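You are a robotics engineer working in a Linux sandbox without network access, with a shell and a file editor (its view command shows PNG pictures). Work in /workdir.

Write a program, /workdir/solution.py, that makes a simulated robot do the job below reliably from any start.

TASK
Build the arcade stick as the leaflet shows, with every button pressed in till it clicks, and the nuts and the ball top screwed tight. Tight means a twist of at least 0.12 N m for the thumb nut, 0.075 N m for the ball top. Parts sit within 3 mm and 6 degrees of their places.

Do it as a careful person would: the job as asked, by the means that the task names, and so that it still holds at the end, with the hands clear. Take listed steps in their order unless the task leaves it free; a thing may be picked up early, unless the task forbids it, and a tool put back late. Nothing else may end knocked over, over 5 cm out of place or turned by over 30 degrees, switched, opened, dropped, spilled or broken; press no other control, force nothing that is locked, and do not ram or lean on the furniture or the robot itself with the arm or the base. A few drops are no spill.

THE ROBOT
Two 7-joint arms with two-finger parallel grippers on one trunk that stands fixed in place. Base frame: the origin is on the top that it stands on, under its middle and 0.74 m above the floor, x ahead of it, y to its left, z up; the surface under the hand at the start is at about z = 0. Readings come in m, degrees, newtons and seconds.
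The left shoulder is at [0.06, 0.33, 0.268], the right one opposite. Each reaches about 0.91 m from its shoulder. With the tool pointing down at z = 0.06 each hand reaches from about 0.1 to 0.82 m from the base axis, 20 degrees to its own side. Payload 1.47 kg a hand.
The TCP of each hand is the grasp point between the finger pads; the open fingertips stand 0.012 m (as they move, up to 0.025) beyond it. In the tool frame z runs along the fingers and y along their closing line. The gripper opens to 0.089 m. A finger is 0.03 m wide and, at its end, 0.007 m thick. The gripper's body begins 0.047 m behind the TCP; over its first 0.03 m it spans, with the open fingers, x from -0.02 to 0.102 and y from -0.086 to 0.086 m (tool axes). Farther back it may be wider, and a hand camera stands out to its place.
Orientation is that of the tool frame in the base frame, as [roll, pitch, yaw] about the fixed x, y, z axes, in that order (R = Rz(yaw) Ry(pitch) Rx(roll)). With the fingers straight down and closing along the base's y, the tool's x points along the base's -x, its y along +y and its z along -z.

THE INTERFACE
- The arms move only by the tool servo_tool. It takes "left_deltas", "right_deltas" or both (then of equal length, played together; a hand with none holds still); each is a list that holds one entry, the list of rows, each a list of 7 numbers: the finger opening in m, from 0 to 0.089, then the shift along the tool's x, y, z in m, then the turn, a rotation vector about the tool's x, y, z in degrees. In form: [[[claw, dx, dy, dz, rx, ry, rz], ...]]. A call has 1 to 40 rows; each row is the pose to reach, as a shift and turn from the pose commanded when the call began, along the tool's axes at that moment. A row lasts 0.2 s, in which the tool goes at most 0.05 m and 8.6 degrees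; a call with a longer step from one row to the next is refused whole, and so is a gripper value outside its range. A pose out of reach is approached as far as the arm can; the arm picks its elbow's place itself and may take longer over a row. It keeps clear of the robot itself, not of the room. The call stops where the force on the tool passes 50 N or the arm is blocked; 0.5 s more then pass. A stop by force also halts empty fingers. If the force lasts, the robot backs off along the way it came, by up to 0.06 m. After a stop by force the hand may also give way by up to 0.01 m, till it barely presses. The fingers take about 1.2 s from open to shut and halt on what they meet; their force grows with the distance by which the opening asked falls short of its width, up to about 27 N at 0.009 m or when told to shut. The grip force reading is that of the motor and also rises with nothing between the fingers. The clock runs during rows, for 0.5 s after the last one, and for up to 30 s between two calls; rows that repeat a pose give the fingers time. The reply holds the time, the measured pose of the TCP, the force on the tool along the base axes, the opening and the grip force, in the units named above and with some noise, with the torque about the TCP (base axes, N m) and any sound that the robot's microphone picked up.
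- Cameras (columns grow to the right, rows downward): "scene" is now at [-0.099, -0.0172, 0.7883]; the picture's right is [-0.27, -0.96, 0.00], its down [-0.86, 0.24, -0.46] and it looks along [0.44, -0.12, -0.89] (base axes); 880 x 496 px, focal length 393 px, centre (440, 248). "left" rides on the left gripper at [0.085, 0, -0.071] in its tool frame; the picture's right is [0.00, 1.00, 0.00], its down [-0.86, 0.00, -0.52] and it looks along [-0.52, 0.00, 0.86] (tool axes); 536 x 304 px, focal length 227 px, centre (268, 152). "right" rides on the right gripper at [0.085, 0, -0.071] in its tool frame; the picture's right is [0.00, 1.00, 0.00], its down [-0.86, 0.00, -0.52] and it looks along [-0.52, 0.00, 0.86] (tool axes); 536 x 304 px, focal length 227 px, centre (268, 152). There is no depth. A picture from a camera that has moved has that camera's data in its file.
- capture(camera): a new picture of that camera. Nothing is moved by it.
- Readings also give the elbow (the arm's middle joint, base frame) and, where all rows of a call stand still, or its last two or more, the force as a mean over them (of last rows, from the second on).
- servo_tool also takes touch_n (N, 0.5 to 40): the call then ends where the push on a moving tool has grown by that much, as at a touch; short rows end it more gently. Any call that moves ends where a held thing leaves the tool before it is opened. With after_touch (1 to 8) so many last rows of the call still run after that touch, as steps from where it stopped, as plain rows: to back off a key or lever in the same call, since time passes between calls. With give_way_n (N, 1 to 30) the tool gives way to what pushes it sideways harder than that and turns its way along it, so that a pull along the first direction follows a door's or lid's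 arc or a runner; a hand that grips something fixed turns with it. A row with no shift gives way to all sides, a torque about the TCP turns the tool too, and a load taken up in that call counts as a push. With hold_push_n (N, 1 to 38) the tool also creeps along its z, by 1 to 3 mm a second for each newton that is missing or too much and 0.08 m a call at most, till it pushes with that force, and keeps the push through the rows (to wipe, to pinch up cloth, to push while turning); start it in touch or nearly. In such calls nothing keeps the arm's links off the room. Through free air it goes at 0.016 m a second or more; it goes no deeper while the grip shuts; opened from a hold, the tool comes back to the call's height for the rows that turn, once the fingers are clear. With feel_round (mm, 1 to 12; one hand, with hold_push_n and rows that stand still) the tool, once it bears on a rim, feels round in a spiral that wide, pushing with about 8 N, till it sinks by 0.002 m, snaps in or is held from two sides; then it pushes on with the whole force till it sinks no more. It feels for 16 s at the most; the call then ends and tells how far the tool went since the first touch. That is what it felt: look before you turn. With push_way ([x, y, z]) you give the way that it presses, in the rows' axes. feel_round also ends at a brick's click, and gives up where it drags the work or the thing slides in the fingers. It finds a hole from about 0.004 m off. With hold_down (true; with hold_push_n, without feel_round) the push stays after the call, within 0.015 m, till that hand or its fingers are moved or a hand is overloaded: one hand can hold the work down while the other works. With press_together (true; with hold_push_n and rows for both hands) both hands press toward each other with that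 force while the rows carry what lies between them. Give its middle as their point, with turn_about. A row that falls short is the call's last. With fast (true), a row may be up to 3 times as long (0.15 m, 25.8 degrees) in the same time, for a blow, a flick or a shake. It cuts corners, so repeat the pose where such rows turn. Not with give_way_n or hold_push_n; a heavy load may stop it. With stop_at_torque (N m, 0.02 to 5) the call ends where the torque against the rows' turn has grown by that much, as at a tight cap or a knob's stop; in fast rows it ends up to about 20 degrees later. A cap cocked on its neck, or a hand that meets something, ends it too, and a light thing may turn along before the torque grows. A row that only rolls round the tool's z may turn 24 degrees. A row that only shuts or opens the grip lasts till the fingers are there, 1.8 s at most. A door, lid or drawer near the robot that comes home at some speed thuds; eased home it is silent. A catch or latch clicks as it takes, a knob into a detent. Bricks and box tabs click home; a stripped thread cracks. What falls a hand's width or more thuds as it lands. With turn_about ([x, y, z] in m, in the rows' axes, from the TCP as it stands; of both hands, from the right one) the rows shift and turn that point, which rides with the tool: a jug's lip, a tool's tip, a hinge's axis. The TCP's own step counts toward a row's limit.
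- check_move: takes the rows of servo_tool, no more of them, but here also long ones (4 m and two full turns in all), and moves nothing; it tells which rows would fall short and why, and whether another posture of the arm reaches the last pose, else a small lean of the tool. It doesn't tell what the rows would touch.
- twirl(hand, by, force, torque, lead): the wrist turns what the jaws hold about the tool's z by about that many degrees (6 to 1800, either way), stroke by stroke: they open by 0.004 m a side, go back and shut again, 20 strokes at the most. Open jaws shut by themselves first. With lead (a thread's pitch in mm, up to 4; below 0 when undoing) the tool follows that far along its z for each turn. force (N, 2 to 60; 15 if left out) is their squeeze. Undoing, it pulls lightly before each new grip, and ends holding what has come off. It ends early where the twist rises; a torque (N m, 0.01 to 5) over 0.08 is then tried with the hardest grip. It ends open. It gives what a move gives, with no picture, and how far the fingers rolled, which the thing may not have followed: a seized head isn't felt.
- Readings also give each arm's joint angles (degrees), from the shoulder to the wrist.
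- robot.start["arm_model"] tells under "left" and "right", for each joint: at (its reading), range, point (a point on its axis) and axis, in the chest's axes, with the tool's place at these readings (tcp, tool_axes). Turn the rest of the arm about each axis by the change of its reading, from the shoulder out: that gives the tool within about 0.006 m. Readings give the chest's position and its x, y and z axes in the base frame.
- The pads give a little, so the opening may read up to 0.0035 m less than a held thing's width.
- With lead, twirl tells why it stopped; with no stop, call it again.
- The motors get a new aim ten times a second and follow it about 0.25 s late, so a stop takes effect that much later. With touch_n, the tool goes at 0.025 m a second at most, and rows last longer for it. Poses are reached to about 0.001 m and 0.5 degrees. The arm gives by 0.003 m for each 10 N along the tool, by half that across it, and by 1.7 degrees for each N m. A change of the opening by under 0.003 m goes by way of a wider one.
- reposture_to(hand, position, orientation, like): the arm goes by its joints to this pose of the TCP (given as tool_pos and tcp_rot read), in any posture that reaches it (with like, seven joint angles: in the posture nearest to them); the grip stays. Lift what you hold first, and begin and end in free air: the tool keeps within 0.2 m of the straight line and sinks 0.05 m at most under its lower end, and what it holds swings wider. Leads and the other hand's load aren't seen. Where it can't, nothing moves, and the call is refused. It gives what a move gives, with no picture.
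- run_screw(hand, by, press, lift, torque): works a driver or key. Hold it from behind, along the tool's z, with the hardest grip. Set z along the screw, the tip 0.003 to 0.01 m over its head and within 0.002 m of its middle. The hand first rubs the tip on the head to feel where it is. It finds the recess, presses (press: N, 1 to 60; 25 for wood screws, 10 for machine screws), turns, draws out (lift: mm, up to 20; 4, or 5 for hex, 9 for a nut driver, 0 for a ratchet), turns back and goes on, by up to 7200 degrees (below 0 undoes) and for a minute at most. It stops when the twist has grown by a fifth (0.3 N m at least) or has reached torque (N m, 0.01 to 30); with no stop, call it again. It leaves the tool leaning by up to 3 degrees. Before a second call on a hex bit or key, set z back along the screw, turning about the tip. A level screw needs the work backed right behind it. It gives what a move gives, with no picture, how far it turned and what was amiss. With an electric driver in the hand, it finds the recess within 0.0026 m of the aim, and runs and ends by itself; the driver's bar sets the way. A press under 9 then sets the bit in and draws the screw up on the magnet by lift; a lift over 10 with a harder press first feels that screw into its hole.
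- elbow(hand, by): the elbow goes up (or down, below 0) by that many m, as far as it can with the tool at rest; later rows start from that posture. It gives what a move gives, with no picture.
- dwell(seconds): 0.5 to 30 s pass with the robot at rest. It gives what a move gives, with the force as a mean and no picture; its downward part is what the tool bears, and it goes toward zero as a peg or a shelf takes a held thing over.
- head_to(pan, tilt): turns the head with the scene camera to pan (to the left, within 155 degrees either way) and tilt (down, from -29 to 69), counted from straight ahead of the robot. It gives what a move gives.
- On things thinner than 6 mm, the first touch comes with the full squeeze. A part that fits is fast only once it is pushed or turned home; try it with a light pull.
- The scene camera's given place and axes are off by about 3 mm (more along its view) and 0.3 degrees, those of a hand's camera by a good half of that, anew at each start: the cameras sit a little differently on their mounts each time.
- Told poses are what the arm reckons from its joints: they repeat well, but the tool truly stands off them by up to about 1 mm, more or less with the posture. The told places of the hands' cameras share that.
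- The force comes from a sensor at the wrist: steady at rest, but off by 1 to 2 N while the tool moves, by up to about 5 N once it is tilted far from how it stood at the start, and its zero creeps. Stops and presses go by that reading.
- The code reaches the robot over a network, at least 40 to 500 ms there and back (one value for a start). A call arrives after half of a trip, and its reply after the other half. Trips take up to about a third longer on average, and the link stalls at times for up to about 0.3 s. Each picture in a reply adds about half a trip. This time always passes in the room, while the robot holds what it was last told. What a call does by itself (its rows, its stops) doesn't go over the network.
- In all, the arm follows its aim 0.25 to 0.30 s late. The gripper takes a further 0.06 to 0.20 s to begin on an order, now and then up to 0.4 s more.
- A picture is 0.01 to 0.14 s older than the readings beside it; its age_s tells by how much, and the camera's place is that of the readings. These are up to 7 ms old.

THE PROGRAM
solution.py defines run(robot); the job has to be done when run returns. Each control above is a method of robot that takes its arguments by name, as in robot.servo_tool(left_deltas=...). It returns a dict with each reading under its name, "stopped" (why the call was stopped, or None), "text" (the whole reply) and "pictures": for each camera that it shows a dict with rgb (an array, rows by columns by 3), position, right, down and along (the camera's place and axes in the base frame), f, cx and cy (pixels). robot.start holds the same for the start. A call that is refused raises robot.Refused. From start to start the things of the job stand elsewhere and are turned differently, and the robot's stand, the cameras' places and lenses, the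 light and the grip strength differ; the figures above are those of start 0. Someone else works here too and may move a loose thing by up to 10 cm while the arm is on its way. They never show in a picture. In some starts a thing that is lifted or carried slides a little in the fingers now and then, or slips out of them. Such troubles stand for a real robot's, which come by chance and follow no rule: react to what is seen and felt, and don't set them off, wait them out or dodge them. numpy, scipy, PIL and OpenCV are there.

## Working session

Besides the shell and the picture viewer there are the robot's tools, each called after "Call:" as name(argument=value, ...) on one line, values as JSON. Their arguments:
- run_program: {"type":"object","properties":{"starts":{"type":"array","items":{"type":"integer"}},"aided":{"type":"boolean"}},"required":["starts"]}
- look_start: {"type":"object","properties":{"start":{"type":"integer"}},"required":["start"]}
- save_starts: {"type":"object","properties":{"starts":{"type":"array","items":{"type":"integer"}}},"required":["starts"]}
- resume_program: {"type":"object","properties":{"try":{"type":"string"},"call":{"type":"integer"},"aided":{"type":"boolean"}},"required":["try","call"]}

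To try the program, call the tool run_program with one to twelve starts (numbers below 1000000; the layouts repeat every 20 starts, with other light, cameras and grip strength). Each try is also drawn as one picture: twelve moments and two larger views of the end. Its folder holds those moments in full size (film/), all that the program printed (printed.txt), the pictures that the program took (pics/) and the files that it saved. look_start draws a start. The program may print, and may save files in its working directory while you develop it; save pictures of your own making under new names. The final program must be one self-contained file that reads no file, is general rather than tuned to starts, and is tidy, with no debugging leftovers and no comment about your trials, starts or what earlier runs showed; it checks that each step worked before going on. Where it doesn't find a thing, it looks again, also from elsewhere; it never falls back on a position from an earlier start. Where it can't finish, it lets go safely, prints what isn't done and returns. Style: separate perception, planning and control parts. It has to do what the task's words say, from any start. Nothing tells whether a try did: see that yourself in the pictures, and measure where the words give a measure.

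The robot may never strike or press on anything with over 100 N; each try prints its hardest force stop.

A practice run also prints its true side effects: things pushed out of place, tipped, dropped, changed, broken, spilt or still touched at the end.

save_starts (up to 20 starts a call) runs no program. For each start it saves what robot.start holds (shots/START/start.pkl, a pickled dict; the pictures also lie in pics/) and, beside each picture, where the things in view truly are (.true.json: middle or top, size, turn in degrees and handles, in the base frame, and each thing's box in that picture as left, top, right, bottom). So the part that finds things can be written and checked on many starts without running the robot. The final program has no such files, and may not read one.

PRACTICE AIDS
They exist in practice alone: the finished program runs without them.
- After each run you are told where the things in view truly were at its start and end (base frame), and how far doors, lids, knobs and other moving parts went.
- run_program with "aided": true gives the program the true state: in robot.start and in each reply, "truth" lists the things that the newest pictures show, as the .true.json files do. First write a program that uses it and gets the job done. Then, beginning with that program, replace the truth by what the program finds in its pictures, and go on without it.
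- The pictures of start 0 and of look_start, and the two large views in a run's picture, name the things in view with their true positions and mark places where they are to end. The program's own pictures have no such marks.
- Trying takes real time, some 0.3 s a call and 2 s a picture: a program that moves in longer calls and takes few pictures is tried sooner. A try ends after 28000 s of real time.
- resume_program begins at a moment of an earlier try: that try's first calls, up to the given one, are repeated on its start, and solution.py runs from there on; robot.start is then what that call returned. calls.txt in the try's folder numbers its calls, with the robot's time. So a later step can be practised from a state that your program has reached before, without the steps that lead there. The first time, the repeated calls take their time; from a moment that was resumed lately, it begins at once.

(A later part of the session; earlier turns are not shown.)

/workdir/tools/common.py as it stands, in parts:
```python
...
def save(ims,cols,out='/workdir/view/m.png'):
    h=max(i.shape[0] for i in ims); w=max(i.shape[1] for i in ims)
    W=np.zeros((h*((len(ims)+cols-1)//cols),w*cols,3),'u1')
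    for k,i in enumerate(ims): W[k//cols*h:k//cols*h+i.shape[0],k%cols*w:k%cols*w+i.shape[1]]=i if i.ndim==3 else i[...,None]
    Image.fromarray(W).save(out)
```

View /workdir/runs/053_start169/film.png

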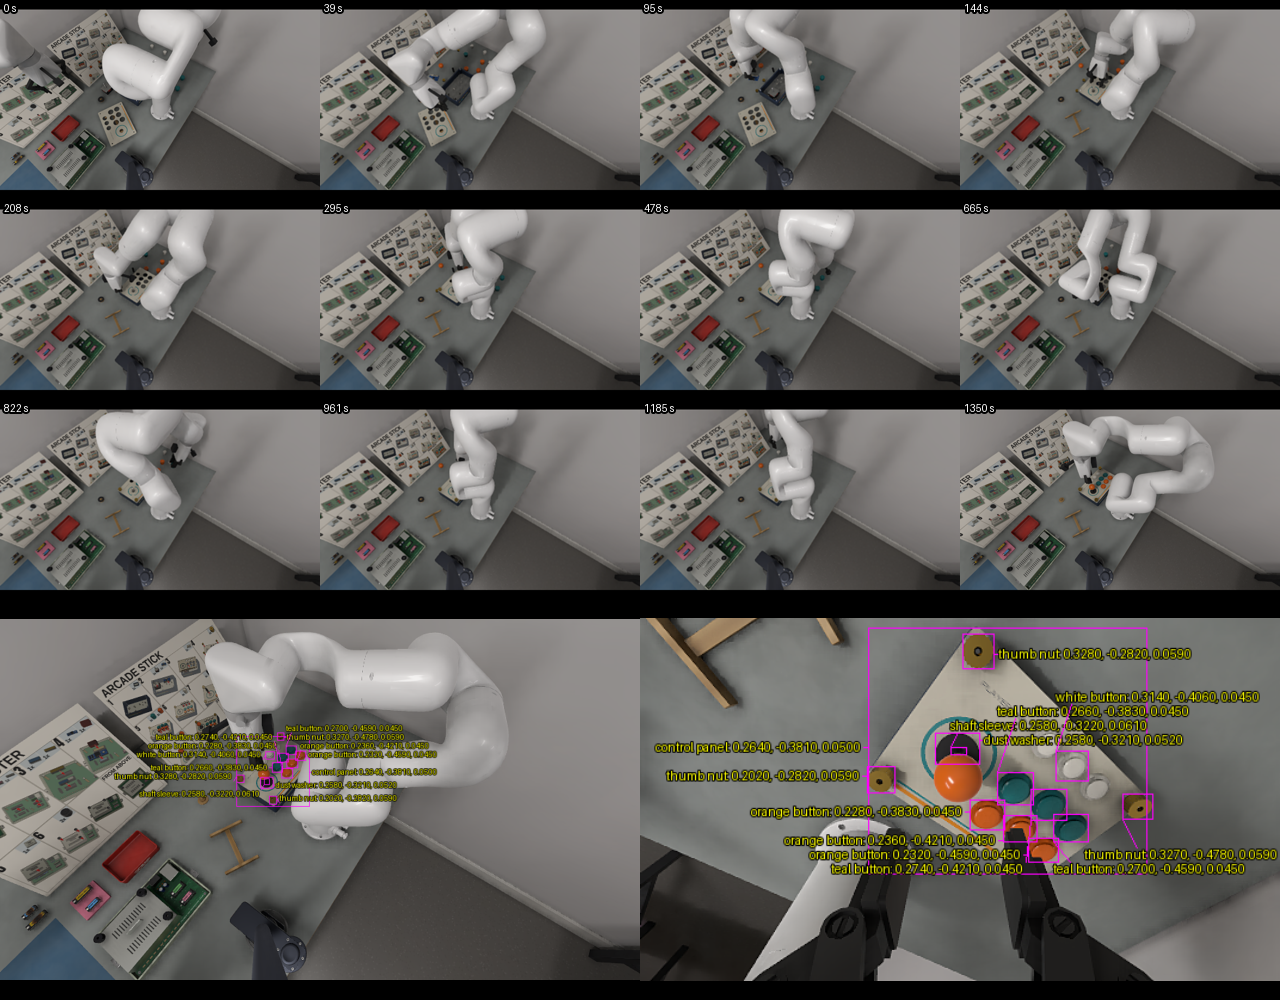

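```bash
cd /workdir && for r in 168 170 171 173 174; do echo "== $r: $(grep twirl runs/053_start$r/calls.txt | awk '{printf "%s@%s ",$1,$2}') last $(tail -1 runs/053_start$r/calls.txt)"; done; ls runs/053_start170/pics | tail -4; cat runs/053_start170/pics/$(ls runs/053_start170/pics | grep json | sort -n | tail -1) | head -c 900; echo; grep -h "strokes" runs/052*/log.txt | awk '{print $3}' | sort -n | tr '\n' ' '
python3 - <<'EOF'
import glob,os
from PIL import Image,ImageDraw
runs=sorted(glob.glob('/workdir/runs/053_*'))
W,H=536,304
sheet=Image.new('RGB',(W*3,H*4))
for k,r in enumerate(runs):
    f=sorted(glob.glob(r+'/pics/*_right.png'),key=lambda f:int(os.path.basename(f).split('_')[0]))[-1]
    im=Image.open(f).convert('RGB'); ImageDraw.Draw(im).text((4,4),r[-3:],fill='yellow'); sheet.paste(im,(W*(k%3),H*(k//3)))
sheet.save('/workdir/view/end053.png')
EOF
```

```text
== 168: 169@380.0 214@476.5 229@546.0 284@695.6 316@764.8 333@841.0 668@1473.9  last 674 1481.8 s servo_tool
== 170: 151@285.5 191@395.9 230@503.0 286@629.9 291@651.5 296@672.6 301@693.9 306@715.2 311@737.0 316@758.8 321@779.8 326@800.6 331@821.9 336@843.2 341@863.7 346@876.3 358@905.9 363@923.1 702@1419.3  last 708 1425.0 s servo_tool
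== 171: 149@278.1 154@296.9 195@400.9 234@497.6 291@621.9 296@638.8 607@1066.3  last 613 1071.3 s servo_tool
== 173: 133@268.0 174@383.7 179@403.8 236@532.6 280@647.7 712@1307.6  last 718 1314.2 s servo_tool
== 174: 130@273.1 186@422.7 244@557.6 291@689.0 296@708.3 648@1317.3  last 654 1324.3 s servo_tool
751_right.json
751_right.png
772_right.json
772_right.png
{"position": [0.3254, -0.2656, 0.224], "right": [0.6496, -0.7603, -0.0045], "down": [-0.6503, -0.5586, 0.5149], "along": [-0.394, -0.3316, -0.8573], "f": 226.9, "cx": 268.0, "cy": 152.0, "age_s": 0.025}
-0.6 -0.5 -0.5 -0.5 -0.5 -0.5 -0.4 -0.3 -0.3 -0.3 -0.3 -0.3 -0.2 -0.2 -0.2 -0.2 -0.2 -0.2 -0.2 -0.1 -0.1 -0.1 -0.1 -0.1 -0.1 -0.1 -0.1 -0.1 -0.1 -0.1 -0.1 -0.0 -0.0 -0.0 -0.0 -0.0 0.0 0.0 twirl twirl twirl twirl twirl twirl twirl twirl twirl twirl twirl twirl twirl twirl twirl twirl twirl twirl twirl twirl twirl twirl twirl twirl twirl twirl twirl twirl twirl twirl twirl twirl twirl twirl twirl twirl twirl twirl twirl twirl twirl twirl twirl twirl twirl twirl twirl twirl twirl twirl twirl twirl twirl twirl twirl twirl twirl twirl twirl twirl twirl twirl twirl twirl twirl twirl twirl twirl twirl twirl twirl 0.1 0.1 0.1 0.1 0.1 0.1 0.1 0.2 0.2 0.2 0.2 0.3 0.3 0.4 0.4 0.4 0.4 0.4 0.5 0.5 0.6 0.8 1.0 1.3 1.5 1.9 2.6 3.7 3.7 3.8 4.4 4.6 4.8 
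```

View /workdir/view/end053.png

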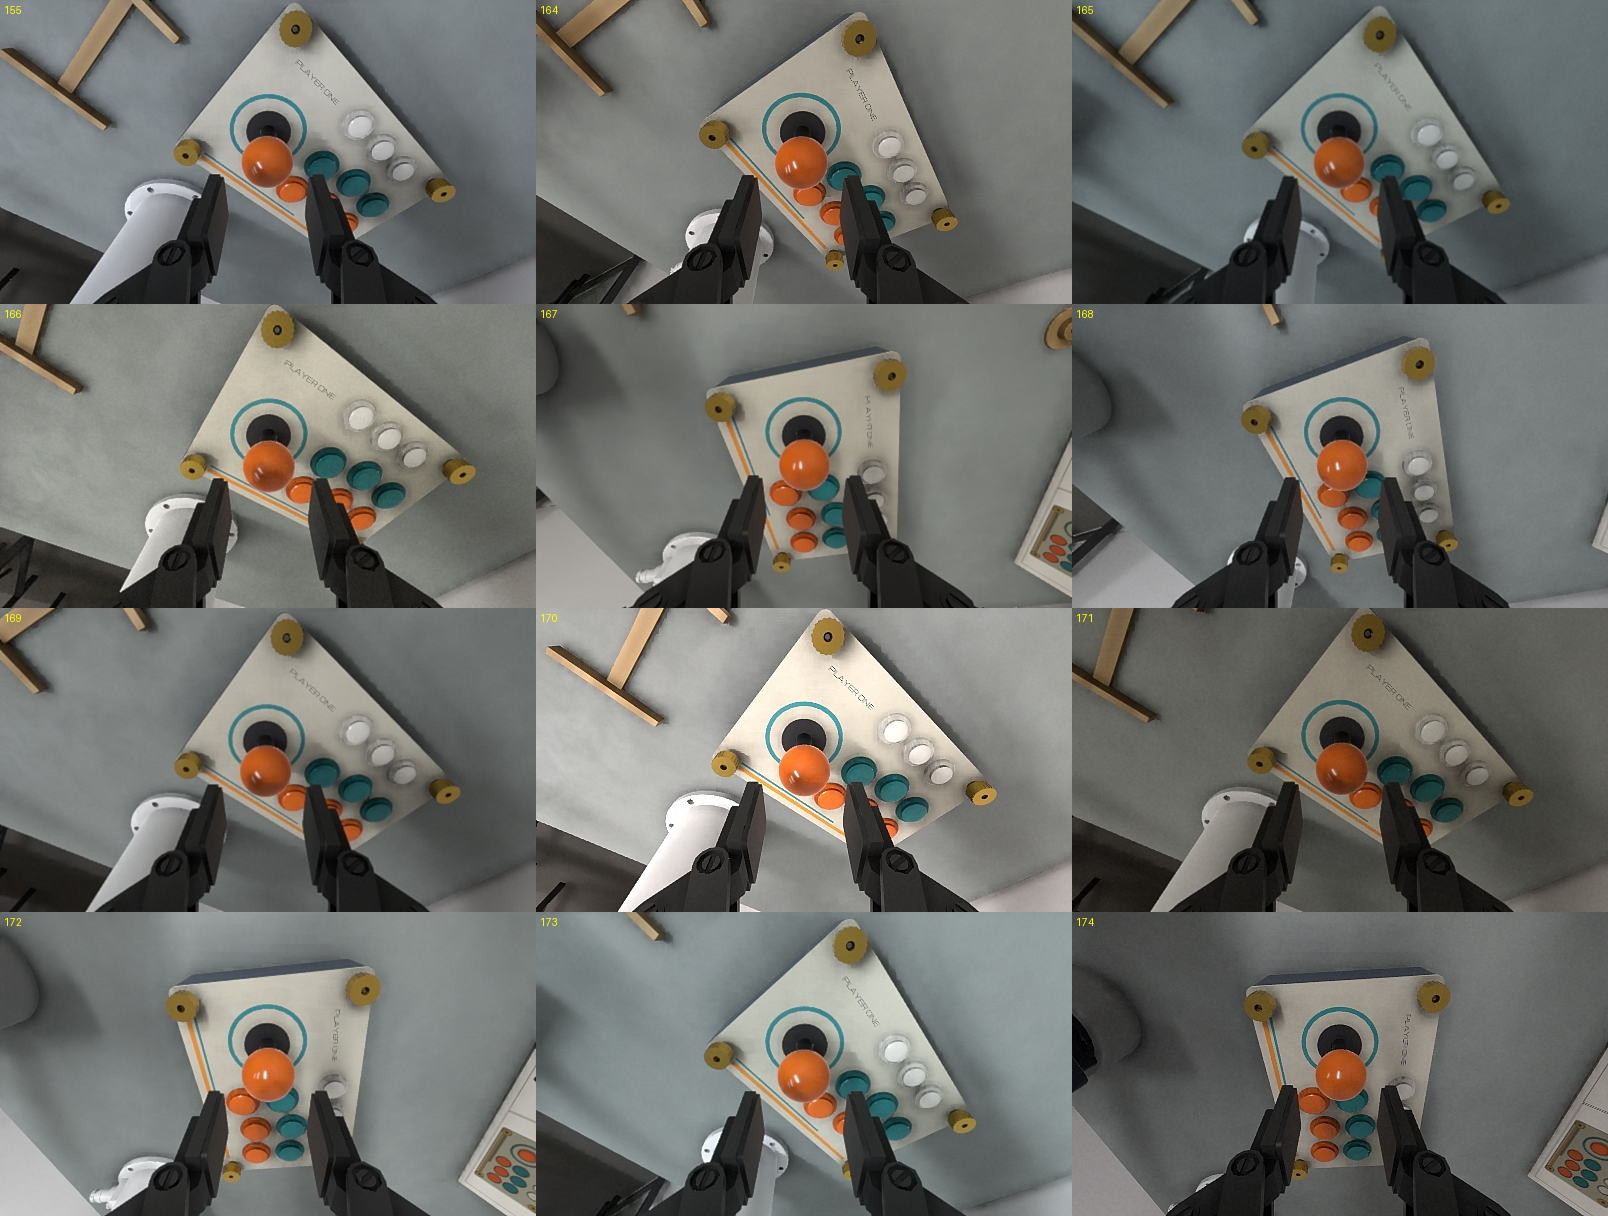

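```bash
cd /workdir && grep -h "twirl" runs/052*/log.txt runs/048*/log.txt runs/047*/log.txt | sed -E 's/^ *# [0-9]+ twirl [0-9.]+ //; s/[-0-9.]+/N/g' | sed -E 's/\[ *N +N +N *\]$//' | sort | uniq -c | sort -rn | cut -c1-330; for f in runs/052*/log.txt runs/048*/log.txt runs/047*/log.txt; do n=$(grep -c "twirl" $f); [ $n -gt 7 ] && echo $f $n; done; sed -n 281,366p runs/053_start170/calls.txt | tr '\n' ';' | sed 's/ s / /g; s/servo_tool/sv/g'
```

```text
    172 ['fingers rolled: N', 'strokes: N', 'stopped: the twist at the wrist rose to the torque asked for'] 
     29 ['fingers rolled: N', 'strokes: N'] 
runs/052_start157/log.txt 9
runs/052_start161/log.txt 10
runs/048_start151/log.txt 8
runs/047_start134/log.txt 8
281 605.8 sv;282 608.6 sv;283 611.1 sv;284 613.4 sv;285 615.3 sv;286 629.9 twirl;287 631.3 sv;288 633.3 sv;289 634.6 sv;290 636.1 sv;291 651.5 twirl;292 652.9 sv;293 654.8 sv;294 656.1 sv;295 657.5 sv;296 672.6 twirl;297 674.0 sv;298 675.9 sv;299 677.2 sv;300 678.8 sv;301 693.9 twirl;302 695.3 sv;303 697.2 sv;304 698.6 sv;305 700.0 sv;306 715.2 twirl;307 716.6 sv;308 718.5 sv;309 719.7 sv;310 721.2 sv;311 737.0 twirl;312 738.4 sv;313 740.2 sv;314 741.5 sv;315 743.0 sv;316 758.8 twirl;317 760.2 sv;318 762.1 sv;319 763.4 sv;320 764.9 sv;321 779.8 twirl;322 781.2 sv;323 782.8 sv;324 784.2 sv;325 785.7 sv;326 800.6 twirl;327 802.0 sv;328 803.7 sv;329 804.9 sv;330 806.4 sv;331 821.9 twirl;332 823.4 sv;333 825.0 sv;334 826.2 sv;335 827.6 sv;336 843.2 twirl;337 844.1 sv;338 845.7 sv;339 847.0 sv;340 848.4 sv;341 863.7 twirl;342 864.6 sv;343 866.3 sv;344 867.6 sv;345 869.1 sv;346 876.3 twirl;347 877.1 sv;348 878.6 sv;349 880.4 reposture_to;350 881.5 dwell;351 881.7 capture;352 882.6 sv;353 884.1 sv;354 886.0 sv;355 887.9 sv;356 889.1 sv;357 890.6 sv;358 905.9 twirl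;359 906.8 sv;360 908.5 sv;361 909.7 sv;362 911.1 sv;363 923.1 twirl;364 924.0 sv;365 925.0 sv;366 926.1 dwell;
```

```bash
cd /workdir && cat src/control.py
```

```text
from grasps import *
# ============================================================================
# Control: the arms
# ============================================================================

OUT_OF_REACH = 'the place is out of reach'


class Trouble(Exception):
    """A step did not work out."""


class Arm:
    """One arm's moves. It keeps track of the commanded pose, which the rows are relative to."""

    def __init__(self, link, side):
        self.link = link
        self.side = side
        self.kin = Kinematics(link.robot.start['arm_model'][side], np.array(link.reply['chest position']))
        self.aim = self.pose
        self.opening = FULL_OPEN

    def reading(self, name):
        return np.array(self.link.reply[f'{self.side}_{name}'])

    @property
    def pose(self):
        return Pose(self.reading('tool_pos'), Rotation.from_euler('xyz', self.reading('tcp_rot'), degrees=True).as_matrix())

    @property
    def q(self):
        return self.reading('joint angles')

    @property
    def width(self):
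        return float(self.reading('width'))

    @property
    def force(self):
        return self.reading('force')

    def spheres(self):
        centres, radii = self.kin.spheres(self.q, np.vstack([PALM_SPHERES, finger_spheres(self.width)]))
        return np.c_[centres, radii]

    def aim_for(self, pose):
        """The pose to command so that the tool comes to stand at `pose`, given how far it stands off its aim now."""
        return pose.shifted(self.aim.p - self.pose.p)

    def call(self, name, **arguments):
        """Runs a control that leaves the tool wherever it ends."""
        reply = self.link.call(name, hand=self.side, **arguments)
        self.aim = self.pose
        return reply

    def play(self, poses, opening=None, **options):
        """Sends the tool through `poses`, one row each; returns why it stopped early, or None."""
        opening = self.opening if opening is None else float(np.clip(opening, 0, FULL_OPEN))
        back = self.aim.inverse()
        rows = [[opening, *map(float, back(p.p)), *map(float, turn_of(back.R @ p.R))] for p in poses]
        reply = self.link.call('servo_tool', **{f'{self.side}_deltas': [rows]}, **options)
        self.opening = opening
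        short = 'out of reach' in reply['text'] and norm(self.pose.p - poses[-1].p) > 0.002
        stopped = reply['stopped'] or (OUT_OF_REACH if short else None)
        self.aim = self.pose if stopped or 'hold_push_n' in options else poses[-1]
        return stopped

    def line(self, start, goal, step):
        turn = turn_of(goal.R @ start.R.T)
        count = int(max(1, np.ceil(norm(goal.p - start.p) / step), np.ceil(norm(turn) / 8)))
        return [Pose(start.p + (goal.p - start.p) * t, rot_vec(turn * t) @ start.R) for t in np.arange(1, count + 1) / count]

    def move(self, *goals, opening=None, step=0.04, rest=0, **options):
        """Straight moves through `goals`, followed by `rest` rows at rest."""
        poses = [self.aim]
        for goal in goals:
            poses += self.line(poses[-1], goal, step)
        return self.play(poses[1:] + poses[-1:] * rest, opening, **options)

    def shift(self, by, **options):
        return self.move(self.aim.shifted(np.asarray(by, float)), **options)

    def roll(self, degrees, lead=0.0, start=None):
        """Poses that turn the tool about its z and advance it by `lead` per turn; the first rows give the fingers time."""
        angles = np.r_[np.sign(degrees) * np.array([0.5, 1]), np.linspace(0, degrees, int(abs(degrees) / 23.5) + 2)[1:]]
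        return [(start or self.aim) @ Pose((0, 0, lead * angle / 360), rot_z(angle)) for angle in angles]

    def grip(self, opening):
        return self.play([self.aim], opening)

    def reposture(self, q, pose=None):
        pose = self.kin.tool(q) if pose is None else pose
        reply = self.call('reposture_to', position=pose.p.tolist(), like=q.tolist(),
                          orientation=Rotation.from_matrix(pose.R).as_euler('xyz', degrees=True).tolist())
        if not reply['stopped']:
            self.aim = pose
        return reply['stopped']


class Link:
    """The line to the robot; it remembers the newest readings."""

    def __init__(self, robot):
        self.robot = robot
        self.reply = robot.start
        self.clicks = 0

    def call(self, name, **arguments):
        self.reply = {**self.reply, **getattr(self.robot, name)(**arguments)}
        heard = [line for line in self.reply['text'].splitlines() if line.startswith('heard')]
        self.clicks += any('snap' in line or 'click' in line for line in heard)
        self.calls = getattr(self, 'calls', 0) + 1  # DEV
        if self.reply['time'] > TIME_CAP: raise SystemError('time cap')  # DEV
        extra = [l for l in self.reply['text'].split('\n') if not l.startswith(('left_', 'right_', 'chest', 'head', 'time', 'left j', 'right j', 'taken'))]  # DEV
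        extra = [l.split('; the commanded')[0].replace('(right hand): the force on the tool changed by as much as was asked', 'touch') for l in extra]  # DEV
        if name != 'capture' and any(extra): log('     #', self.calls, name, self.reply['time'], extra, np.array(self.reply['right_force']))  # DEV
        return self.reply
TIME_CAP = 2200  # DEV
def truth(worker, kind, pose):  # DEV
    things = [t for t in worker.link.reply.get('truth') or [] if t['name'].endswith(kind.name)]  # DEV
    if not things: return ''  # DEV
    t = min(things, key=lambda t: norm(np.array(t['centre'][:2]) - pose.p[:2]))  # DEV
    return f"TRUE {(np.array(t['centre']) * 1000).round().astype(int).tolist()} yaw {t.get('yaw')} tilt {t.get('tilt')} z {t.get('foot_top_z')}"  # DEV
def dump(worker, shot):  # DEV
    import pickle  # DEV
    state = dict(reply={k: v for k, v in worker.link.reply.items() if k not in ('pictures', 'text')}, correction=worker.correction, rest=worker.planner.rest_of_robot, spheres=worker.arm.spheres()[:len(worker.arm.kin.link_of)],  # DEV
                 case=worker.scene.case and (worker.scene.case.p, worker.scene.case.R), room=(worker.scene.room.wall_y, worker.scene.room.leaflets), load=worker.load and (worker.load.kind.name, worker.load.in_hand.p, worker.load.in_hand.R),  # DEV
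                 mounted=[(k.name, s.p) for k, s in worker.scene.mounted], loose=[(p.kind.name, p.pose.p, p.pose.R, p.merit, p.grain, p.fallen) for p in worker.scene.loose], homes=[(k.name, p.p, p.R) for k, p in worker.scene.homes.items()], upset=[k.name for k in worker.scene.upset], truth=worker.link.reply.get('truth'))  # DEV
    with open('states.pkl', 'ab') as out: pickle.dump((worker.link.calls, state), out)  # DEV
```

```bash
cd /workdir && for f in runs/052_start157 runs/052_start161 runs/048_start151 runs/047_start134; do echo == $f; grep -E "STEP thumb|STEP ball|twirl|   strokes|stopped in row.*(torque|twist)" $f/log.txt | cut -c1-190; done
```

```text
== runs/052_start157
STEP thumb nut [-98  63] 95 177.8
     # 113 servo_tool 211.0 ['stopped in row 7 (right hand): the torque grew by the amount asked'] [-1.  -1.1  0.6]
   strokes 1 4.8 
     # 115 twirl 219.2 ['fingers rolled: 60.0', 'strokes: 1'] [-0.2 -0.4 -0.1]
     # 120 servo_tool 234.8 ['stopped in row 13 (right hand): the torque grew by the amount asked'] [-0.1  0.4 -0.4]
   strokes 3 3.7 
     # 122 twirl 244.1 ['fingers rolled: 60.0', 'strokes: 1'] [-0.5 -0.3 -0.4]
     # 135 servo_tool 292.4 ['stopped in row 10 (right hand): the torque grew by the amount asked'] [-0.7 -0.5 -0.5]
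   strokes 9 0.2 
     # 137 twirl 306.9 ['fingers rolled: 11.0', 'strokes: 2', 'stopped: the twist at the wrist rose to the torque asked for'] [-0.5 -0.4 -0.6]
STEP thumb nut [98 63] 142 312.6
     # 174 servo_tool 401.9 ['stopped in row 14 (right hand): the torque grew by the amount asked'] [ 0.2 -0.1 -0.5]
   strokes 8 -0.2 
     # 176 twirl 419.9 ['fingers rolled: 41.0', 'strokes: 2', 'stopped: the twist at the wrist rose to the torque asked for'] [-0.6 -0.3 -0.2]
STEP thumb nut [ 98 -63] 181 426.1
     # 218 servo_tool 509.6 ['stopped in row 9 (right hand): the torque grew by the amount asked'] [-0.7 -1.1 -0.3]
   strokes 8 1.9 
     # 220 twirl 518.7 ['fingers rolled: 60.0', 'strokes: 1'] [-0.9 -0.6 -0.7]
     # 233 servo_tool 557.6 ['stopped in row 9 (right hand): the torque grew by the amount asked'] [ 0.5  0.6 -1.1]
   strokes 14 -0.1 
     # 235 twirl 572.9 ['fingers rolled: 9.0', 'strokes: 2', 'stopped: the twist at the wrist rose to the torque asked for'] [-0.9 -0.6 -0.6]
STEP thumb nut [-98 -63] 240 579.1
     # 276 servo_tool 674.0 ['stopped in row 7 (right hand): the torque grew by the amount asked'] [-0.6 -1.2 -0.1]
   strokes 7 0.3 
     # 278 twirl 682.2 ['fingers rolled: 60.0', 'strokes: 1'] [-0.8 -0.6 -0.6]
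     # 283 servo_tool 698.1 ['stopped in row 11 (right hand): the torque grew by the amount asked'] [-0.5 -0.4 -0.7]
   strokes 9 -0.3 
     # 285 twirl 712.8 ['fingers rolled: 11.0', 'strokes: 2', 'stopped: the twist at the wrist rose to the torque asked for'] [-0.7 -0.9 -0.6]
STEP ball top [-58  -6] 607 1235.0
     # 631 servo_tool 1293.5 ['stopped in row 14 (right hand): the torque grew by the amount asked'] [-1.4 -0.2 -0.3]
   strokes 4 0.4 
     # 633 twirl 1309.4 ['fingers rolled: 2.0', 'strokes: 2', 'stopped: the twist at the wrist rose to the torque asked for'] [-1.1 -0.5 -0.2]
== runs/052_start161
STEP thumb nut [-98  63] 94 164.8
     # 137 servo_tool 259.0 ['stopped in row 9 (right hand): the torque grew by the amount asked'] [-0.5 -0.8  0.3]
   strokes 6 1.5 
     # 139 twirl 267.1 ['fingers rolled: 60.0', 'strokes: 1'] [ 0.  -0.3 -0.2]
     # 146 servo_tool 287.8 ['stopped in row 5 (right hand): the torque grew by the amount asked'] [-1.5 -0.9 -0.2]
   strokes 9 0.2 
     # 148 twirl 302.3 ['fingers rolled: 20.0', 'strokes: 2', 'stopped: the twist at the wrist rose to the torque asked for'] [-0.1 -0.1  0. ]
STEP thumb nut [98 63] 153 306.9
     # 171 servo_tool 333.7 ['stopped in row 5 (right hand): the torque grew by the amount asked'] [-0.7 -0.8  0.6]
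   strokes 1 4.6 
     # 173 twirl 341.8 ['fingers rolled: 60.0', 'strokes: 1'] [-0.3 -0.1  0. ]
     # 178 servo_tool 355.7 ['stopped in row 7 (right hand): the torque grew by the amount asked'] [-1.   2.6  0.1]
   strokes 3 3.8 
     # 180 twirl 363.9 ['fingers rolled: 60.0', 'strokes: 1'] [-0.2  0.1  0. ]
     # 195 servo_tool 420.1 ['stopped in row 5 (right hand): the torque grew by the amount asked'] [-0.6  0.1  0.2]
   strokes 10 0.0 
     # 197 twirl 434.2 ['fingers rolled: 1.0', 'strokes: 2', 'stopped: the twist at the wrist rose to the torque asked for'] [-0.1  0.2  0.1]
STEP thumb nut [ 98 -63] 202 438.8
     # 251 servo_tool 553.0 ['stopped in row 9 (right hand): the torque grew by the amount asked'] [ 0.1 -0.2  0.2]
   strokes 14 -0.0 
     # 253 twirl 567.8 ['fingers rolled: 20.0', 'strokes: 2', 'stopped: the twist at the wrist rose to the torque asked for'] [-0.2  0.4 -0.3]
STEP thumb nut [-98 -63] 258 572.5
     # 284 servo_tool 617.6 ['stopped in row 6 (right hand): the torque grew by the amount asked'] [-0.5  0.   0.2]
   strokes 2 3.7 
     # 286 twirl 625.5 ['fingers rolled: 60.0', 'strokes: 1'] [ 0.1  0.3 -0.1]
     # 299 servo_tool 671.9 ['stopped in row 5 (right hand): the torque grew by the amount asked'] [ 0.4  0.3 -0.4]
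   strokes 8 0.5 
     # 301 twirl 680.3 ['fingers rolled: 60.0', 'strokes: 1'] [-0.1  0.3 -0.2]
     # 306 servo_tool 694.1 ['stopped in row 7 (right hand): the torque grew by the amount asked'] [-0.5 -1.4  0.6]
   strokes 10 -0.1 
     # 308 twirl 708.1 ['fingers rolled: 17.0', 'strokes: 2', 'stopped: the twist at the wrist rose to the torque asked for'] [ 0.1  0.1 -0.1]
STEP ball top [-58  -6] 660 1213.3
     # 684 servo_tool 1267.8 ['stopped in row 14 (right hand): the torque grew by the amount asked'] [-1.1 -0.2 -0.2]
   strokes 4 0.4 
     # 686 twirl 1283.3 ['fingers rolled: 11.0', 'strokes: 2', 'stopped: the twist at the wrist rose to the torque asked for'] [-0.8  0.  -0.3]
== runs/048_start151
STEP thumb nut [-98  63] 102 179.6
     # 136 servo_tool 273.8 ['stopped in row 5 (right hand): the torque grew by the amount asked'] [-0.8 -0.8 -0.3]
   strokes 9 -0.5 
     # 138 twirl 287.9 ['fingers rolled: 1.0', 'strokes: 2', 'stopped: the twist at the wrist rose to the torque asked for'] [ 0.   0.  -0.2]
STEP thumb nut [98 63] 143 293.2
     # 181 servo_tool 396.3 ['stopped in row 14 (right hand): the torque grew by the amount asked'] [0.1 0.2 0.3]
   strokes 8 -0.3 
     # 183 twirl 412.2 ['fingers rolled: 9.0', 'strokes: 2', 'stopped: the twist at the wrist rose to the torque asked for'] [-0.1  0.  -0.1]
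STEP thumb nut [ 98 -63] 188 418.1
     # 221 servo_tool 508.8 ['stopped in row 14 (right hand): the torque grew by the amount asked'] [-0.6 -0.8  0. ]
   strokes 8 -0.3 
     # 223 twirl 527.3 ['fingers rolled: 41.0', 'strokes: 2', 'stopped: the twist at the wrist rose to the torque asked for'] [ 0.  -0.1 -0.3]
STEP thumb nut [-98 -63] 228 533.1
     # 264 servo_tool 604.9 ['stopped in row 5 (right hand): the torque grew by the amount asked'] [-0.1 -0.1  0.2]
   strokes 7 2.9 
     # 266 twirl 613.1 ['fingers rolled: 60.0', 'strokes: 1'] [-0.1  0.  -0.4]
     # 281 servo_tool 652.3 ['stopped in row 6 (right hand): the torque grew by the amount asked'] [ 0.1 -0.1  0.7]
   strokes 14 0.7 
     # 283 twirl 660.8 ['fingers rolled: 60.0', 'strokes: 1'] [ 0.1  0.1 -0.2]
     # 286 servo_tool 666.9 ['stopped in row 9 (right hand): the torque grew by the amount asked'] [-0.1 -0.1  0.8]
   strokes 15 0.4 
     # 288 twirl 685.8 ['fingers rolled: 60.0', 'strokes: 2'] [ 0.2  0.  -0.2]
     # 291 servo_tool 690.9 ['stopped in row 4 (right hand): the torque grew by the amount asked'] [ 0.2  0.4 -0.3]
   strokes 16 0.4 
     # 293 twirl 704.4 ['fingers rolled: 1.0', 'strokes: 2', 'stopped: the twist at the wrist rose to the torque asked for'] [ 0.1  0.2 -0.2]
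STEP ball top [-58  -6] 585 1150.1
     # 609 servo_tool 1207.8 ['stopped in row 14 (right hand): the torque grew by the amount asked'] [ 0.3 -1.1 -0.2]
   strokes 4 0.1 
     # 611 twirl 1223.8 ['fingers rolled: 1.0', 'strokes: 2', 'stopped: the twist at the wrist rose to the torque asked for'] [-0.1  0.1 -0.5]
== runs/047_start134
STEP thumb nut [-98  63] 93 142.3
     # 123 servo_tool 218.7 ['stopped in row 13 (right hand): the torque grew by the amount asked'] [-0.2  0.7  0.1]
   strokes 7 0.4 
     # 125 twirl 228.0 ['fingers rolled: 60.0', 'strokes: 1'] [-0.1  0.1 -0.1]
     # 128 servo_tool 236.5 ['stopped in row 14 (right hand): the torque grew by the amount asked'] [-1.3 -1.   0.4]
   strokes 8 -0.2 
     # 130 twirl 251.7 ['fingers rolled: 11.0', 'strokes: 2', 'stopped: the twist at the wrist rose to the torque asked for'] [-0.1  0.   0. ]
STEP thumb nut [98 63] 135 256.4
     # 167 servo_tool 337.8 ['stopped in row 14 (right hand): the torque grew by the amount asked'] [-0.4 -0.1  0.3]
   strokes 8 -0.6 
     # 169 twirl 352.9 ['fingers rolled: 11.0', 'strokes: 2', 'stopped: the twist at the wrist rose to the torque asked for'] [-0.2 -0.1 -0.1]
STEP thumb nut [ 98 -63] 174 357.6
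     # 231 servo_tool 463.5 ['stopped in row 6 (right hand): the torque grew by the amount asked'] [-0.3  0.5 -0.1]
   strokes 11 0.9 
     # 233 twirl 471.4 ['fingers rolled: 60.0', 'strokes: 1'] [-0.3  0.4 -0.2]
     # 240 servo_tool 486.8 ['stopped in row 9 (right hand): the torque grew by the amount asked'] [-0.2 -0.7  0.1]
   strokes 14 -0.1 
     # 242 twirl 495.4 ['fingers rolled: 60.0', 'strokes: 1'] [-0.3  0.5 -0.2]
     # 245 servo_tool 500.0 ['stopped in row 4 (right hand): the torque grew by the amount asked'] [-0.2  0.8  0. ]
   strokes 15 -0.1 
     # 247 twirl 513.8 ['fingers rolled: 10.0', 'strokes: 2', 'stopped: the twist at the wrist rose to the torque asked for'] [-0.4  0.4 -0.3]
STEP thumb nut [-98 -63] 252 518.6
     # 379 servo_tool 762.5 ['stopped in row 5 (right hand): the torque grew by the amount asked'] [-0.7  0.   0.7]
   strokes 9 -0.3 
     # 381 twirl 775.6 ['fingers rolled: 1.0', 'strokes: 2', 'stopped: the twist at the wrist rose to the torque asked for'] [-0.4  0.1 -0.3]
STEP ball top [-58  -6] 699 1198.7
     # 723 servo_tool 1250.0 ['stopped in row 14 (right hand): the torque grew by the amount asked'] [ 0.5 -0.2 -0.5]
   strokes 4 0.2 
     # 725 twirl 1265.5 ['fingers rolled: 11.0', 'strokes: 2', 'stopped: the twist at the wrist rose to the torque asked for'] [-0.4  0.  -0.5]
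```

```bash
cd /workdir && cmp solution.py backup/solution_053.py && cat > solution.py <<'EOF'
def brief(r):
    keep=[l for l in r['text'].split('\n') if not l.startswith(('left_','chest','head','left j','right_elbow','taken'))]
    return ' | '.join(keep)
def run(robot):
    print('START',brief(robot.start))
    r=robot.capture(camera='right')
    for t in r.get('truth') or []:
        if 'nut' in t['name'] or 'panel' in t['name']: print(t)
    for k in range(2):
        r=robot.twirl(hand='right',by=60,force=15,torque=0.18,lead=0.8); print('TWIRL',brief(r))
        r=robot.servo_tool(right_deltas=[[[0.0285,0,0,0,0,0,0]]])
        r=robot.capture(camera='right')
        for t in r.get('truth') or []:
            if 'nut' in t['name']: print(t['centre'],t.get('yaw'))
        r=robot.servo_tool(right_deltas=[[[0.0285,0,0,0,0,0,-20*j] for j in (1,2,3)]])
    r=robot.servo_tool(right_deltas=[[[0.0,0,0,0,0,0,0]]]); print('SHUT',brief(r))
    r=robot.capture(camera='right')
    r=robot.servo_tool(right_deltas=[[[0.0,0,0,0,0,0,2*j] for j in range(1,8)]]); print('ROLL',brief(r))
    r=robot.servo_tool(right_deltas=[[[0.0,0,0,0,0,0,2*j] for j in range(1,8)]]); print('ROLL',brief(r))
    r=robot.servo_tool(right_deltas=[[[0.0285,0,0,0,0,0,0]]])
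    r=robot.capture(camera='right')
    for t in r.get('truth') or []:
        if 'nut' in t['name']: print(t['centre'],t.get('yaw'))
EOF
```

```text
(no output)
```

Call:
resume_program(try="053_start170", call=295, aided=true)

```text
start 170: the program ran to its end; ended at 681 s after 15 calls; force stops 0; side effects: none; picture: runs/054_start170/film.png
truly, at the start (base frame, m): encoder board middle [0.445, -0.415, 0.006], turned -108.0 degrees; lever unit middle [0.489, -0.321, 0.042], turned -91.0 degrees; control panel middle [0.225, -0.163, 0.014], turned -3.0 degrees; shaft sleeve middle [0.508, -0.237, 0.019], turned 3.0 degrees; dust washer middle [0.494, -0.165, 0.011], turned 99.0 degrees; thumb nut middle [0.479, -0.712, 0.008], turned -152.0 degrees; thumb nut middle [0.373, -0.421, 0.008], turned 155.0 degrees; thumb nut middle [0.298, -0.666, 0.008], turned -104.0 degrees; thumb nut middle [0.391, -0.678, 0.008], turned 81.0 degrees; orange button middle [0.476, -0.612, 0.014], turned -32.0 degrees; orange button middle [0.41, -0.558, 0.014], turned 43.0 degrees; orange button middle [0.38, -0.499, 0.014], turned 166.0 degrees; teal button middle [0.056, -0.574, 0.014], turned -101.0 degrees; teal button middle [0.399, -0.751, 0.014], turned 55.0 degrees; teal button middle [0.179, -0.633, 0.014], turned -38.0 degrees; white button middle [0.156, -0.538, 0.014], turned -139.0 degrees
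truly, at the end (base frame, m): encoder board middle [0.296, -0.418, 0.019], turned -90.0 degrees; lever unit middle [0.259, -0.321, 0.05], turned -89.0 degrees; control panel middle [0.266, -0.379, 0.05], turned -90.0 degrees; shaft sleeve middle [0.508, -0.237, 0.019], turned 3.0 degrees; dust washer middle [0.494, -0.165, 0.011], turned 99.0 degrees; thumb nut middle [0.329, -0.477, 0.059], turned 123.0 degrees; thumb nut middle [0.203, -0.478, 0.059], turned 125.0 degrees; thumb nut middle [0.202, -0.282, 0.059], turned 178.0 degrees; orange button middle [0.41, -0.558, 0.014], turned 43.0 degrees; teal button middle [0.399, -0.751, 0.014], turned 55.0 degrees; teal button middle [0.179, -0.633, 0.014], turned -38.0 degrees; white button middle [0.156, -0.538, 0.014], turned -139.0 degrees; white button middle [0.235, -0.576, 0.014], turned 17.0 degrees; ball top middle [0.372, -0.623, 0.016], turned -71.0 degrees; arcade stick case middle [0.265, -0.379, 0.031], turned -90.0 degrees; panel rest middle [0.225, -0.163, 0.006], turned -3.0 degrees
: 180.0, 'tilt': 0, 'foot_top_z': [0.051, 0.067]}
{'name': 'thumb nut', 'centre': [0.328, -0.281, 0.059], 'size': [0.02, 0.02, 0.016], 'yaw': -72.0, 'tilt': 0, 'foot_top_z': [0.051, 0.067]}
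{'name': 'panel rest', 'centre': [0.225, -0.163, 0.006], 'size': [0.132, 0.1, 0.012], 'yaw': -3.0, 'tilt': 0, 'foot_top_z': [0.0, 0.012]}
TWIRL time: 660.6 | right_tool_pos: [0.2019, -0.2823, 0.0764] | right_tcp_rot: [-179.8, 0.0, -3.7] | right_force: [0.5, -0.5, -1.0] | right_mean force: [0.1, -0.61, -0.85] | right_wrist_torque: [0.08, 0.07, 0.02] | right_width: 0.0296 | right_finger_force: 0.1 | right_joint angles: [89.7, -34.0, -50.9, 166.4, 141.2, -43.6, -102.1] | fingers rolled: 60.0 | strokes: 1
[0.329, -0.477, 0.059] 123.0
[0.203, -0.478, 0.059] 125.0
[0.202, -0.282, 0.059] 179.0
[0.313, 0.23, 0.052] -90.0
TWIRL time: 670.9 | right_tool_pos: [0.2019, -0.2822, 0.0773] | right_tcp_rot: [-179.8, 0.1, -3.8] | right_force: [0.2, -0.8, -1.2] | right_mean force: [0.26, -0.6, -1.6] | right_wrist_torque: [0.12, 0.03, 0.02] | right_width: 0.0296 | right_finger_force: 0.0 | right_joint angles: [89.8, -34.3, -51.1, 166.3, 141.2, -43.9, -102.0] | fingers rolled: 60.0 | strokes: 1
[0.329, -0.477, 0.059] 123.0
[0.203, -0.478, 0.059] 125.0
[0.202, -0.282, 0.059] 178.0
[0.313, 0.23, 0.052] -90.0
SHUT time: 675.0 | right_tool_pos: [0.2019, -0.282, 0.0769] | right_tcp_rot: [-179.8, 0.2, 56.3] | right_force: [0.9, -0.6, -1.2] | right_mean force: [0.53, -0.94, -0.89] | right_wrist_torque: [-0.02, -0.03, 0.14] | right_width: 0.019 | right_finger_force: 28.0 | right_joint angles: [103.7, -48.7, -59.0, 169.2, 128.4, -54.9, -144.2] | right joints allow a turn about the tool's z of: [180.0, -50.0]
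ROLL time: 677.3 | right_tool_pos: [0.2018, -0.2821, 0.0766] | right_tcp_rot: [-179.8, 0.0, 42.6] | right_force: [0.1, -0.8, -1.1] | right_wrist_torque: [0.05, -0.04, 0.15] | right_width: 0.0201 | right_finger_force: 28.3 | right_joint angles: [100.7, -45.3, -57.3, 168.7, 130.9, -51.9, -134.1] | right joints allow a turn about the tool's z of: [170.0, -70.0]
ROLL time: 679.3 | right_tool_pos: [0.2019, -0.282, 0.0765] | right_tcp_rot: [-179.9, 0.0, 28.3] | right_force: [-0.2, -0.3, -0.9] | right_wrist_torque: [0.08, -0.02, 0.0] | right_width: 0.019 | right_finger_force: 28.1 | right_joint angles: [97.8, -41.5, -55.5, 168.0, 133.8, -49.0, -123.7] | right joints allow a turn about the tool's z of: [150.0, -80.0]
[0.329, -0.477, 0.059] 123.0
[0.203, -0.478, 0.059] 125.0
[0.202, -0.282, 0.059] 178.0
```

```bash
cd /workdir && cp solution.py exp/probe_twirl.txt && cp backup/solution_053.py solution.py; ls -d runs/054*; cat runs/054*/printed.txt | cut -c1-700
```

```text
runs/054_start170
START time: 652.7 | right_tool_pos: [0.2021, -0.2826, 0.0767] | right_tcp_rot: [-179.6, 0.0, 55.9] | right_force: [0.2, -0.6, -1.0] | right_wrist_torque: [0.08, 0.02, 0.02] | right_width: 0.0289 | right_finger_force: 0.0 | right_joint angles: [103.1, -48.6, -58.9, 169.1, 128.5, -54.6, -144.5] | right joints allow a turn about the tool's z of: [180.0, -50.0]
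{'name': 'control panel', 'centre': [0.266, -0.379, 0.05], 'size': [0.22, 0.15, 0.003], 'yaw': -90.0, 'tilt': 0, 'foot_top_z': [0.048, 0.051]}
{'name': 'thumb nut', 'centre': [0.329, -0.477, 0.059], 'size': [0.02, 0.02, 0.016], 'yaw': 123.0, 'tilt': 0, 'foot_top_z': [0.051, 0.067]}
{'name': 'thumb nut', 'centre': [0.203, -0.478, 0.059], 'size': [0.02, 0.02, 0.016], 'yaw': 125.0, 'tilt': 0, 'foot_top_z': [0.051, 0.067]}
{'name': 'thumb nut', 'centre': [0.202, -0.282, 0.059], 'size': [0.02, 0.02, 0.016], 'yaw': 180.0, 'tilt': 0, 'foot_top_z': [0.051, 0.067]}
{'name': 'thumb nut', 'centre': [0.328, -0.281, 0.059], 'size': [0.02, 0.02, 0.016], 'yaw': -72.0, 'tilt': 0, 'foot_top_z': [0.051, 0.067]}
{'name': 'panel rest', 'centre': [0.225, -0.163, 0.006], 'size': [0.132, 0.1, 0.012], 'yaw': -3.0, 'tilt': 0, 'foot_top_z': [0.0, 0.012]}
TWIRL time: 660.6 | right_tool_pos: [0.2019, -0.2823, 0.0764] | right_tcp_rot: [-179.8, 0.0, -3.7] | right_force: [0.5, -0.5, -1.0] | right_mean force: [0.1, -0.61, -0.85] | right_wrist_torque: [0.08, 0.07, 0.02] | right_width: 0.0296 | right_finger_force: 0.1 | right_joint angles: [89.7, -34.0, -50.9, 166.4, 141.2, -43.6, -102.1] | fingers rolled: 60.0 | strokes: 1
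[0.329, -0.477, 0.059] 123.0
[0.203, -0.478, 0.059] 125.0
[0.202, -0.282, 0.059] 179.0
[0.313, 0.23, 0.052] -90.0
TWIRL time: 670.9 | right_tool_pos: [0.2019, -0.2822, 0.0773] | right_tcp_rot: [-179.8, 0.1, -3.8] | right_force: [0.2, -0.8, -1.2] | right_mean force: [0.26, -0.6, -1.6] | right_wrist_torque: [0.12, 0.03, 0.02] | right_width: 0.0296 | right_finger_force: 0.0 | right_joint angles: [89.8, -34.3, -51.1, 166.3, 141.2, -43.9, -102.0] | fingers rolled: 60.0 | strokes: 1
[0.329, -0.477, 0.059] 123.0
[0.203, -0.478, 0.059] 125.0
[0.202, -0.282, 0.059] 178.0
[0.313, 0.23, 0.052] -90.0
SHUT time: 675.0 | right_tool_pos: [0.2019, -0.282, 0.0769] | right_tcp_rot: [-179.8, 0.2, 56.3] | right_force: [0.9, -0.6, -1.2] | right_mean force: [0.53, -0.94, -0.89] | right_wrist_torque: [-0.02, -0.03, 0.14] | right_width: 0.019 | right_finger_force: 28.0 | right_joint angles: [103.7, -48.7, -59.0, 169.2, 128.4, -54.9, -144.2] | right joints allow a turn about the tool's z of: [180.0, -50.0]
ROLL time: 677.3 | right_tool_pos: [0.2018, -0.2821, 0.0766] | right_tcp_rot: [-179.8, 0.0, 42.6] | right_force: [0.1, -0.8, -1.1] | right_wrist_torque: [0.05, -0.04, 0.15] | right_width: 0.0201 | right_finger_force: 28.3 | right_joint angles: [100.7, -45.3, -57.3, 168.7, 130.9, -51.9, -134.1] | right joints allow a turn about the tool's z of: [170.0, -70.0]
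ROLL time: 679.3 | right_tool_pos: [0.2019, -0.282, 0.0765] | right_tcp_rot: [-179.9, 0.0, 28.3] | right_force: [-0.2, -0.3, -0.9] | right_wrist_torque: [0.08, -0.02, 0.0] | right_width: 0.019 | right_finger_force: 28.1 | right_joint angles: [97.8, -41.5, -55.5, 168.0, 133.8, -49.0, -123.7] | right joints allow a turn about the tool's z of: [150.0, -80.0]
[0.329, -0.477, 0.059] 123.0
[0.203, -0.478, 0.059] 125.0
[0.202, -0.282, 0.059] 178.0
```

```bash
cd /workdir && cat > solution.py <<'EOF'
def run(robot):
    for force,torque in ((27,0.18),(27,0.14),(27,0.18),(27,0.14),(15,0.14),(27,0.14)):
        r=robot.twirl(hand='right',by=60,force=force,torque=torque,lead=0.8)
        print(force,torque,r['time'],[l for l in r['text'].split('\n') if l.startswith(('fingers','strokes','stopped','heard'))])
        back=[l for l in r['text'].split('\n') if l.startswith('fingers rolled')][0].split(':')[1]
        robot.servo_tool(right_deltas=[[[0.0285,0,0,0,0,0,0]]])
        robot.servo_tool(right_deltas=[[[0.0285,0,0,0,0,0,-(float(back)+7)*j/4] for j in (1,2,3,4)]])
    r=robot.capture(camera='right')
    print([(t['centre'],t.get('yaw')) for t in r.get('truth') or [] if 'thumb nut' in t['name']])
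EOF
```

```text
(no output)
```

Call:
resume_program(try="053_start170", call=295, aided=true)

```text
start 170: the program ran to its end; ended at 753 s after 19 calls; force stops 0; side effects: none; picture: runs/055_start170/film.png
truly, at the start (base frame, m): encoder board middle [0.445, -0.415, 0.006], turned -108.0 degrees; lever unit middle [0.489, -0.321, 0.042], turned -91.0 degrees; control panel middle [0.225, -0.163, 0.014], turned -3.0 degrees; shaft sleeve middle [0.508, -0.237, 0.019], turned 3.0 degrees; dust washer middle [0.494, -0.165, 0.011], turned 99.0 degrees; thumb nut middle [0.479, -0.712, 0.008], turned -152.0 degrees; thumb nut middle [0.373, -0.421, 0.008], turned 155.0 degrees; thumb nut middle [0.298, -0.666, 0.008], turned -104.0 degrees; thumb nut middle [0.391, -0.678, 0.008], turned 81.0 degrees; orange button middle [0.476, -0.612, 0.014], turned -32.0 degrees; orange button middle [0.41, -0.558, 0.014], turned 43.0 degrees; orange button middle [0.38, -0.499, 0.014], turned 166.0 degrees; teal button middle [0.056, -0.574, 0.014], turned -101.0 degrees; teal button middle [0.399, -0.751, 0.014], turned 55.0 degrees; teal button middle [0.179, -0.633, 0.014], turned -38.0 degrees; white button middle [0.156, -0.538, 0.014], turned -139.0 degrees
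truly, at the end (base frame, m): lever unit middle [0.259, -0.321, 0.05], turned -89.0 degrees; control panel middle [0.266, -0.379, 0.05], turned -90.0 degrees; shaft sleeve middle [0.508, -0.237, 0.019], turned 3.0 degrees; dust washer middle [0.494, -0.165, 0.011], turned 99.0 degrees; thumb nut middle [0.202, -0.282, 0.059], turned 157.0 degrees; thumb nut middle [0.328, -0.281, 0.059], turned -72.0 degrees; teal button middle [0.399, -0.751, 0.014], turned 55.0 degrees; ball top middle [0.372, -0.623, 0.016], turned -71.0 degrees; arcade stick case middle [0.265, -0.379, 0.031], turned -90.0 degrees; panel rest middle [0.225, -0.163, 0.006], turned -3.0 degrees; washer stand middle [0.494, -0.165, 0.008], turned 99.0 degrees; sound chip middle [0.227, 0.054, 0.017], turned -90.0 degrees; system chip middle [0.263, 0.054, 0.017], turned -90.0 degrees; black thumb nut middle [0.313, 0.23, 0.052], turned -90.0 degrees; black thumb nut middle [0.217, 0.106, 0.052], turned -90.0 degrees; black thumb nut middle [0.313, 0.106, 0.052], turned -90.0 degrees
27 0.18 668.7 ['fingers rolled: 49.0', 'strokes: 2', 'stopped: the twist at the wrist rose to the torque asked for']
27 0.14 684.4 ['fingers rolled: 10.0', 'strokes: 2', 'stopped: the twist at the wrist rose to the torque asked for']
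27 0.18 700.8 ['fingers rolled: 17.0', 'strokes: 2', 'stopped: the twist at the wrist rose to the torque asked for']
27 0.14 717.1 ['fingers rolled: 21.0', 'strokes: 2', 'stopped: the twist at the wrist rose to the torque asked for']
15 0.14 734.8 ['fingers rolled: 47.0', 'strokes: 2', 'stopped: the twist at the wrist rose to the torque asked for']
27 0.14 750.1 ['fingers rolled: 1.0', 'strokes: 2', 'stopped: the twist at the wrist rose to the torque asked for']
[([0.202, -0.282, 0.059], 157.0), ([0.328, -0.281, 0.059], -72.0), ([0.313, 0.23, 0.052], -90.0), ([0.217, 0.106, 0.052], -90.0), ([0.313, 0.106, 0.052], -90.0)]
```

```bash
cd /workdir && cp backup/solution_053.py solution.py; cat runs/055*/printed.txt | cut -c1-300
```

```text
27 0.18 668.7 ['fingers rolled: 49.0', 'strokes: 2', 'stopped: the twist at the wrist rose to the torque asked for']
27 0.14 684.4 ['fingers rolled: 10.0', 'strokes: 2', 'stopped: the twist at the wrist rose to the torque asked for']
27 0.18 700.8 ['fingers rolled: 17.0', 'strokes: 2', 'stopped: the twist at the wrist rose to the torque asked for']
27 0.14 717.1 ['fingers rolled: 21.0', 'strokes: 2', 'stopped: the twist at the wrist rose to the torque asked for']
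15 0.14 734.8 ['fingers rolled: 47.0', 'strokes: 2', 'stopped: the twist at the wrist rose to the torque asked for']
27 0.14 750.1 ['fingers rolled: 1.0', 'strokes: 2', 'stopped: the twist at the wrist rose to the torque asked for']
[([0.202, -0.282, 0.059], 157.0), ([0.328, -0.281, 0.059], -72.0), ([0.313, 0.23, 0.052], -90.0), ([0.217, 0.106, 0.052], -90.0), ([0.313, 0.106, 0.052], -90.0)]
```

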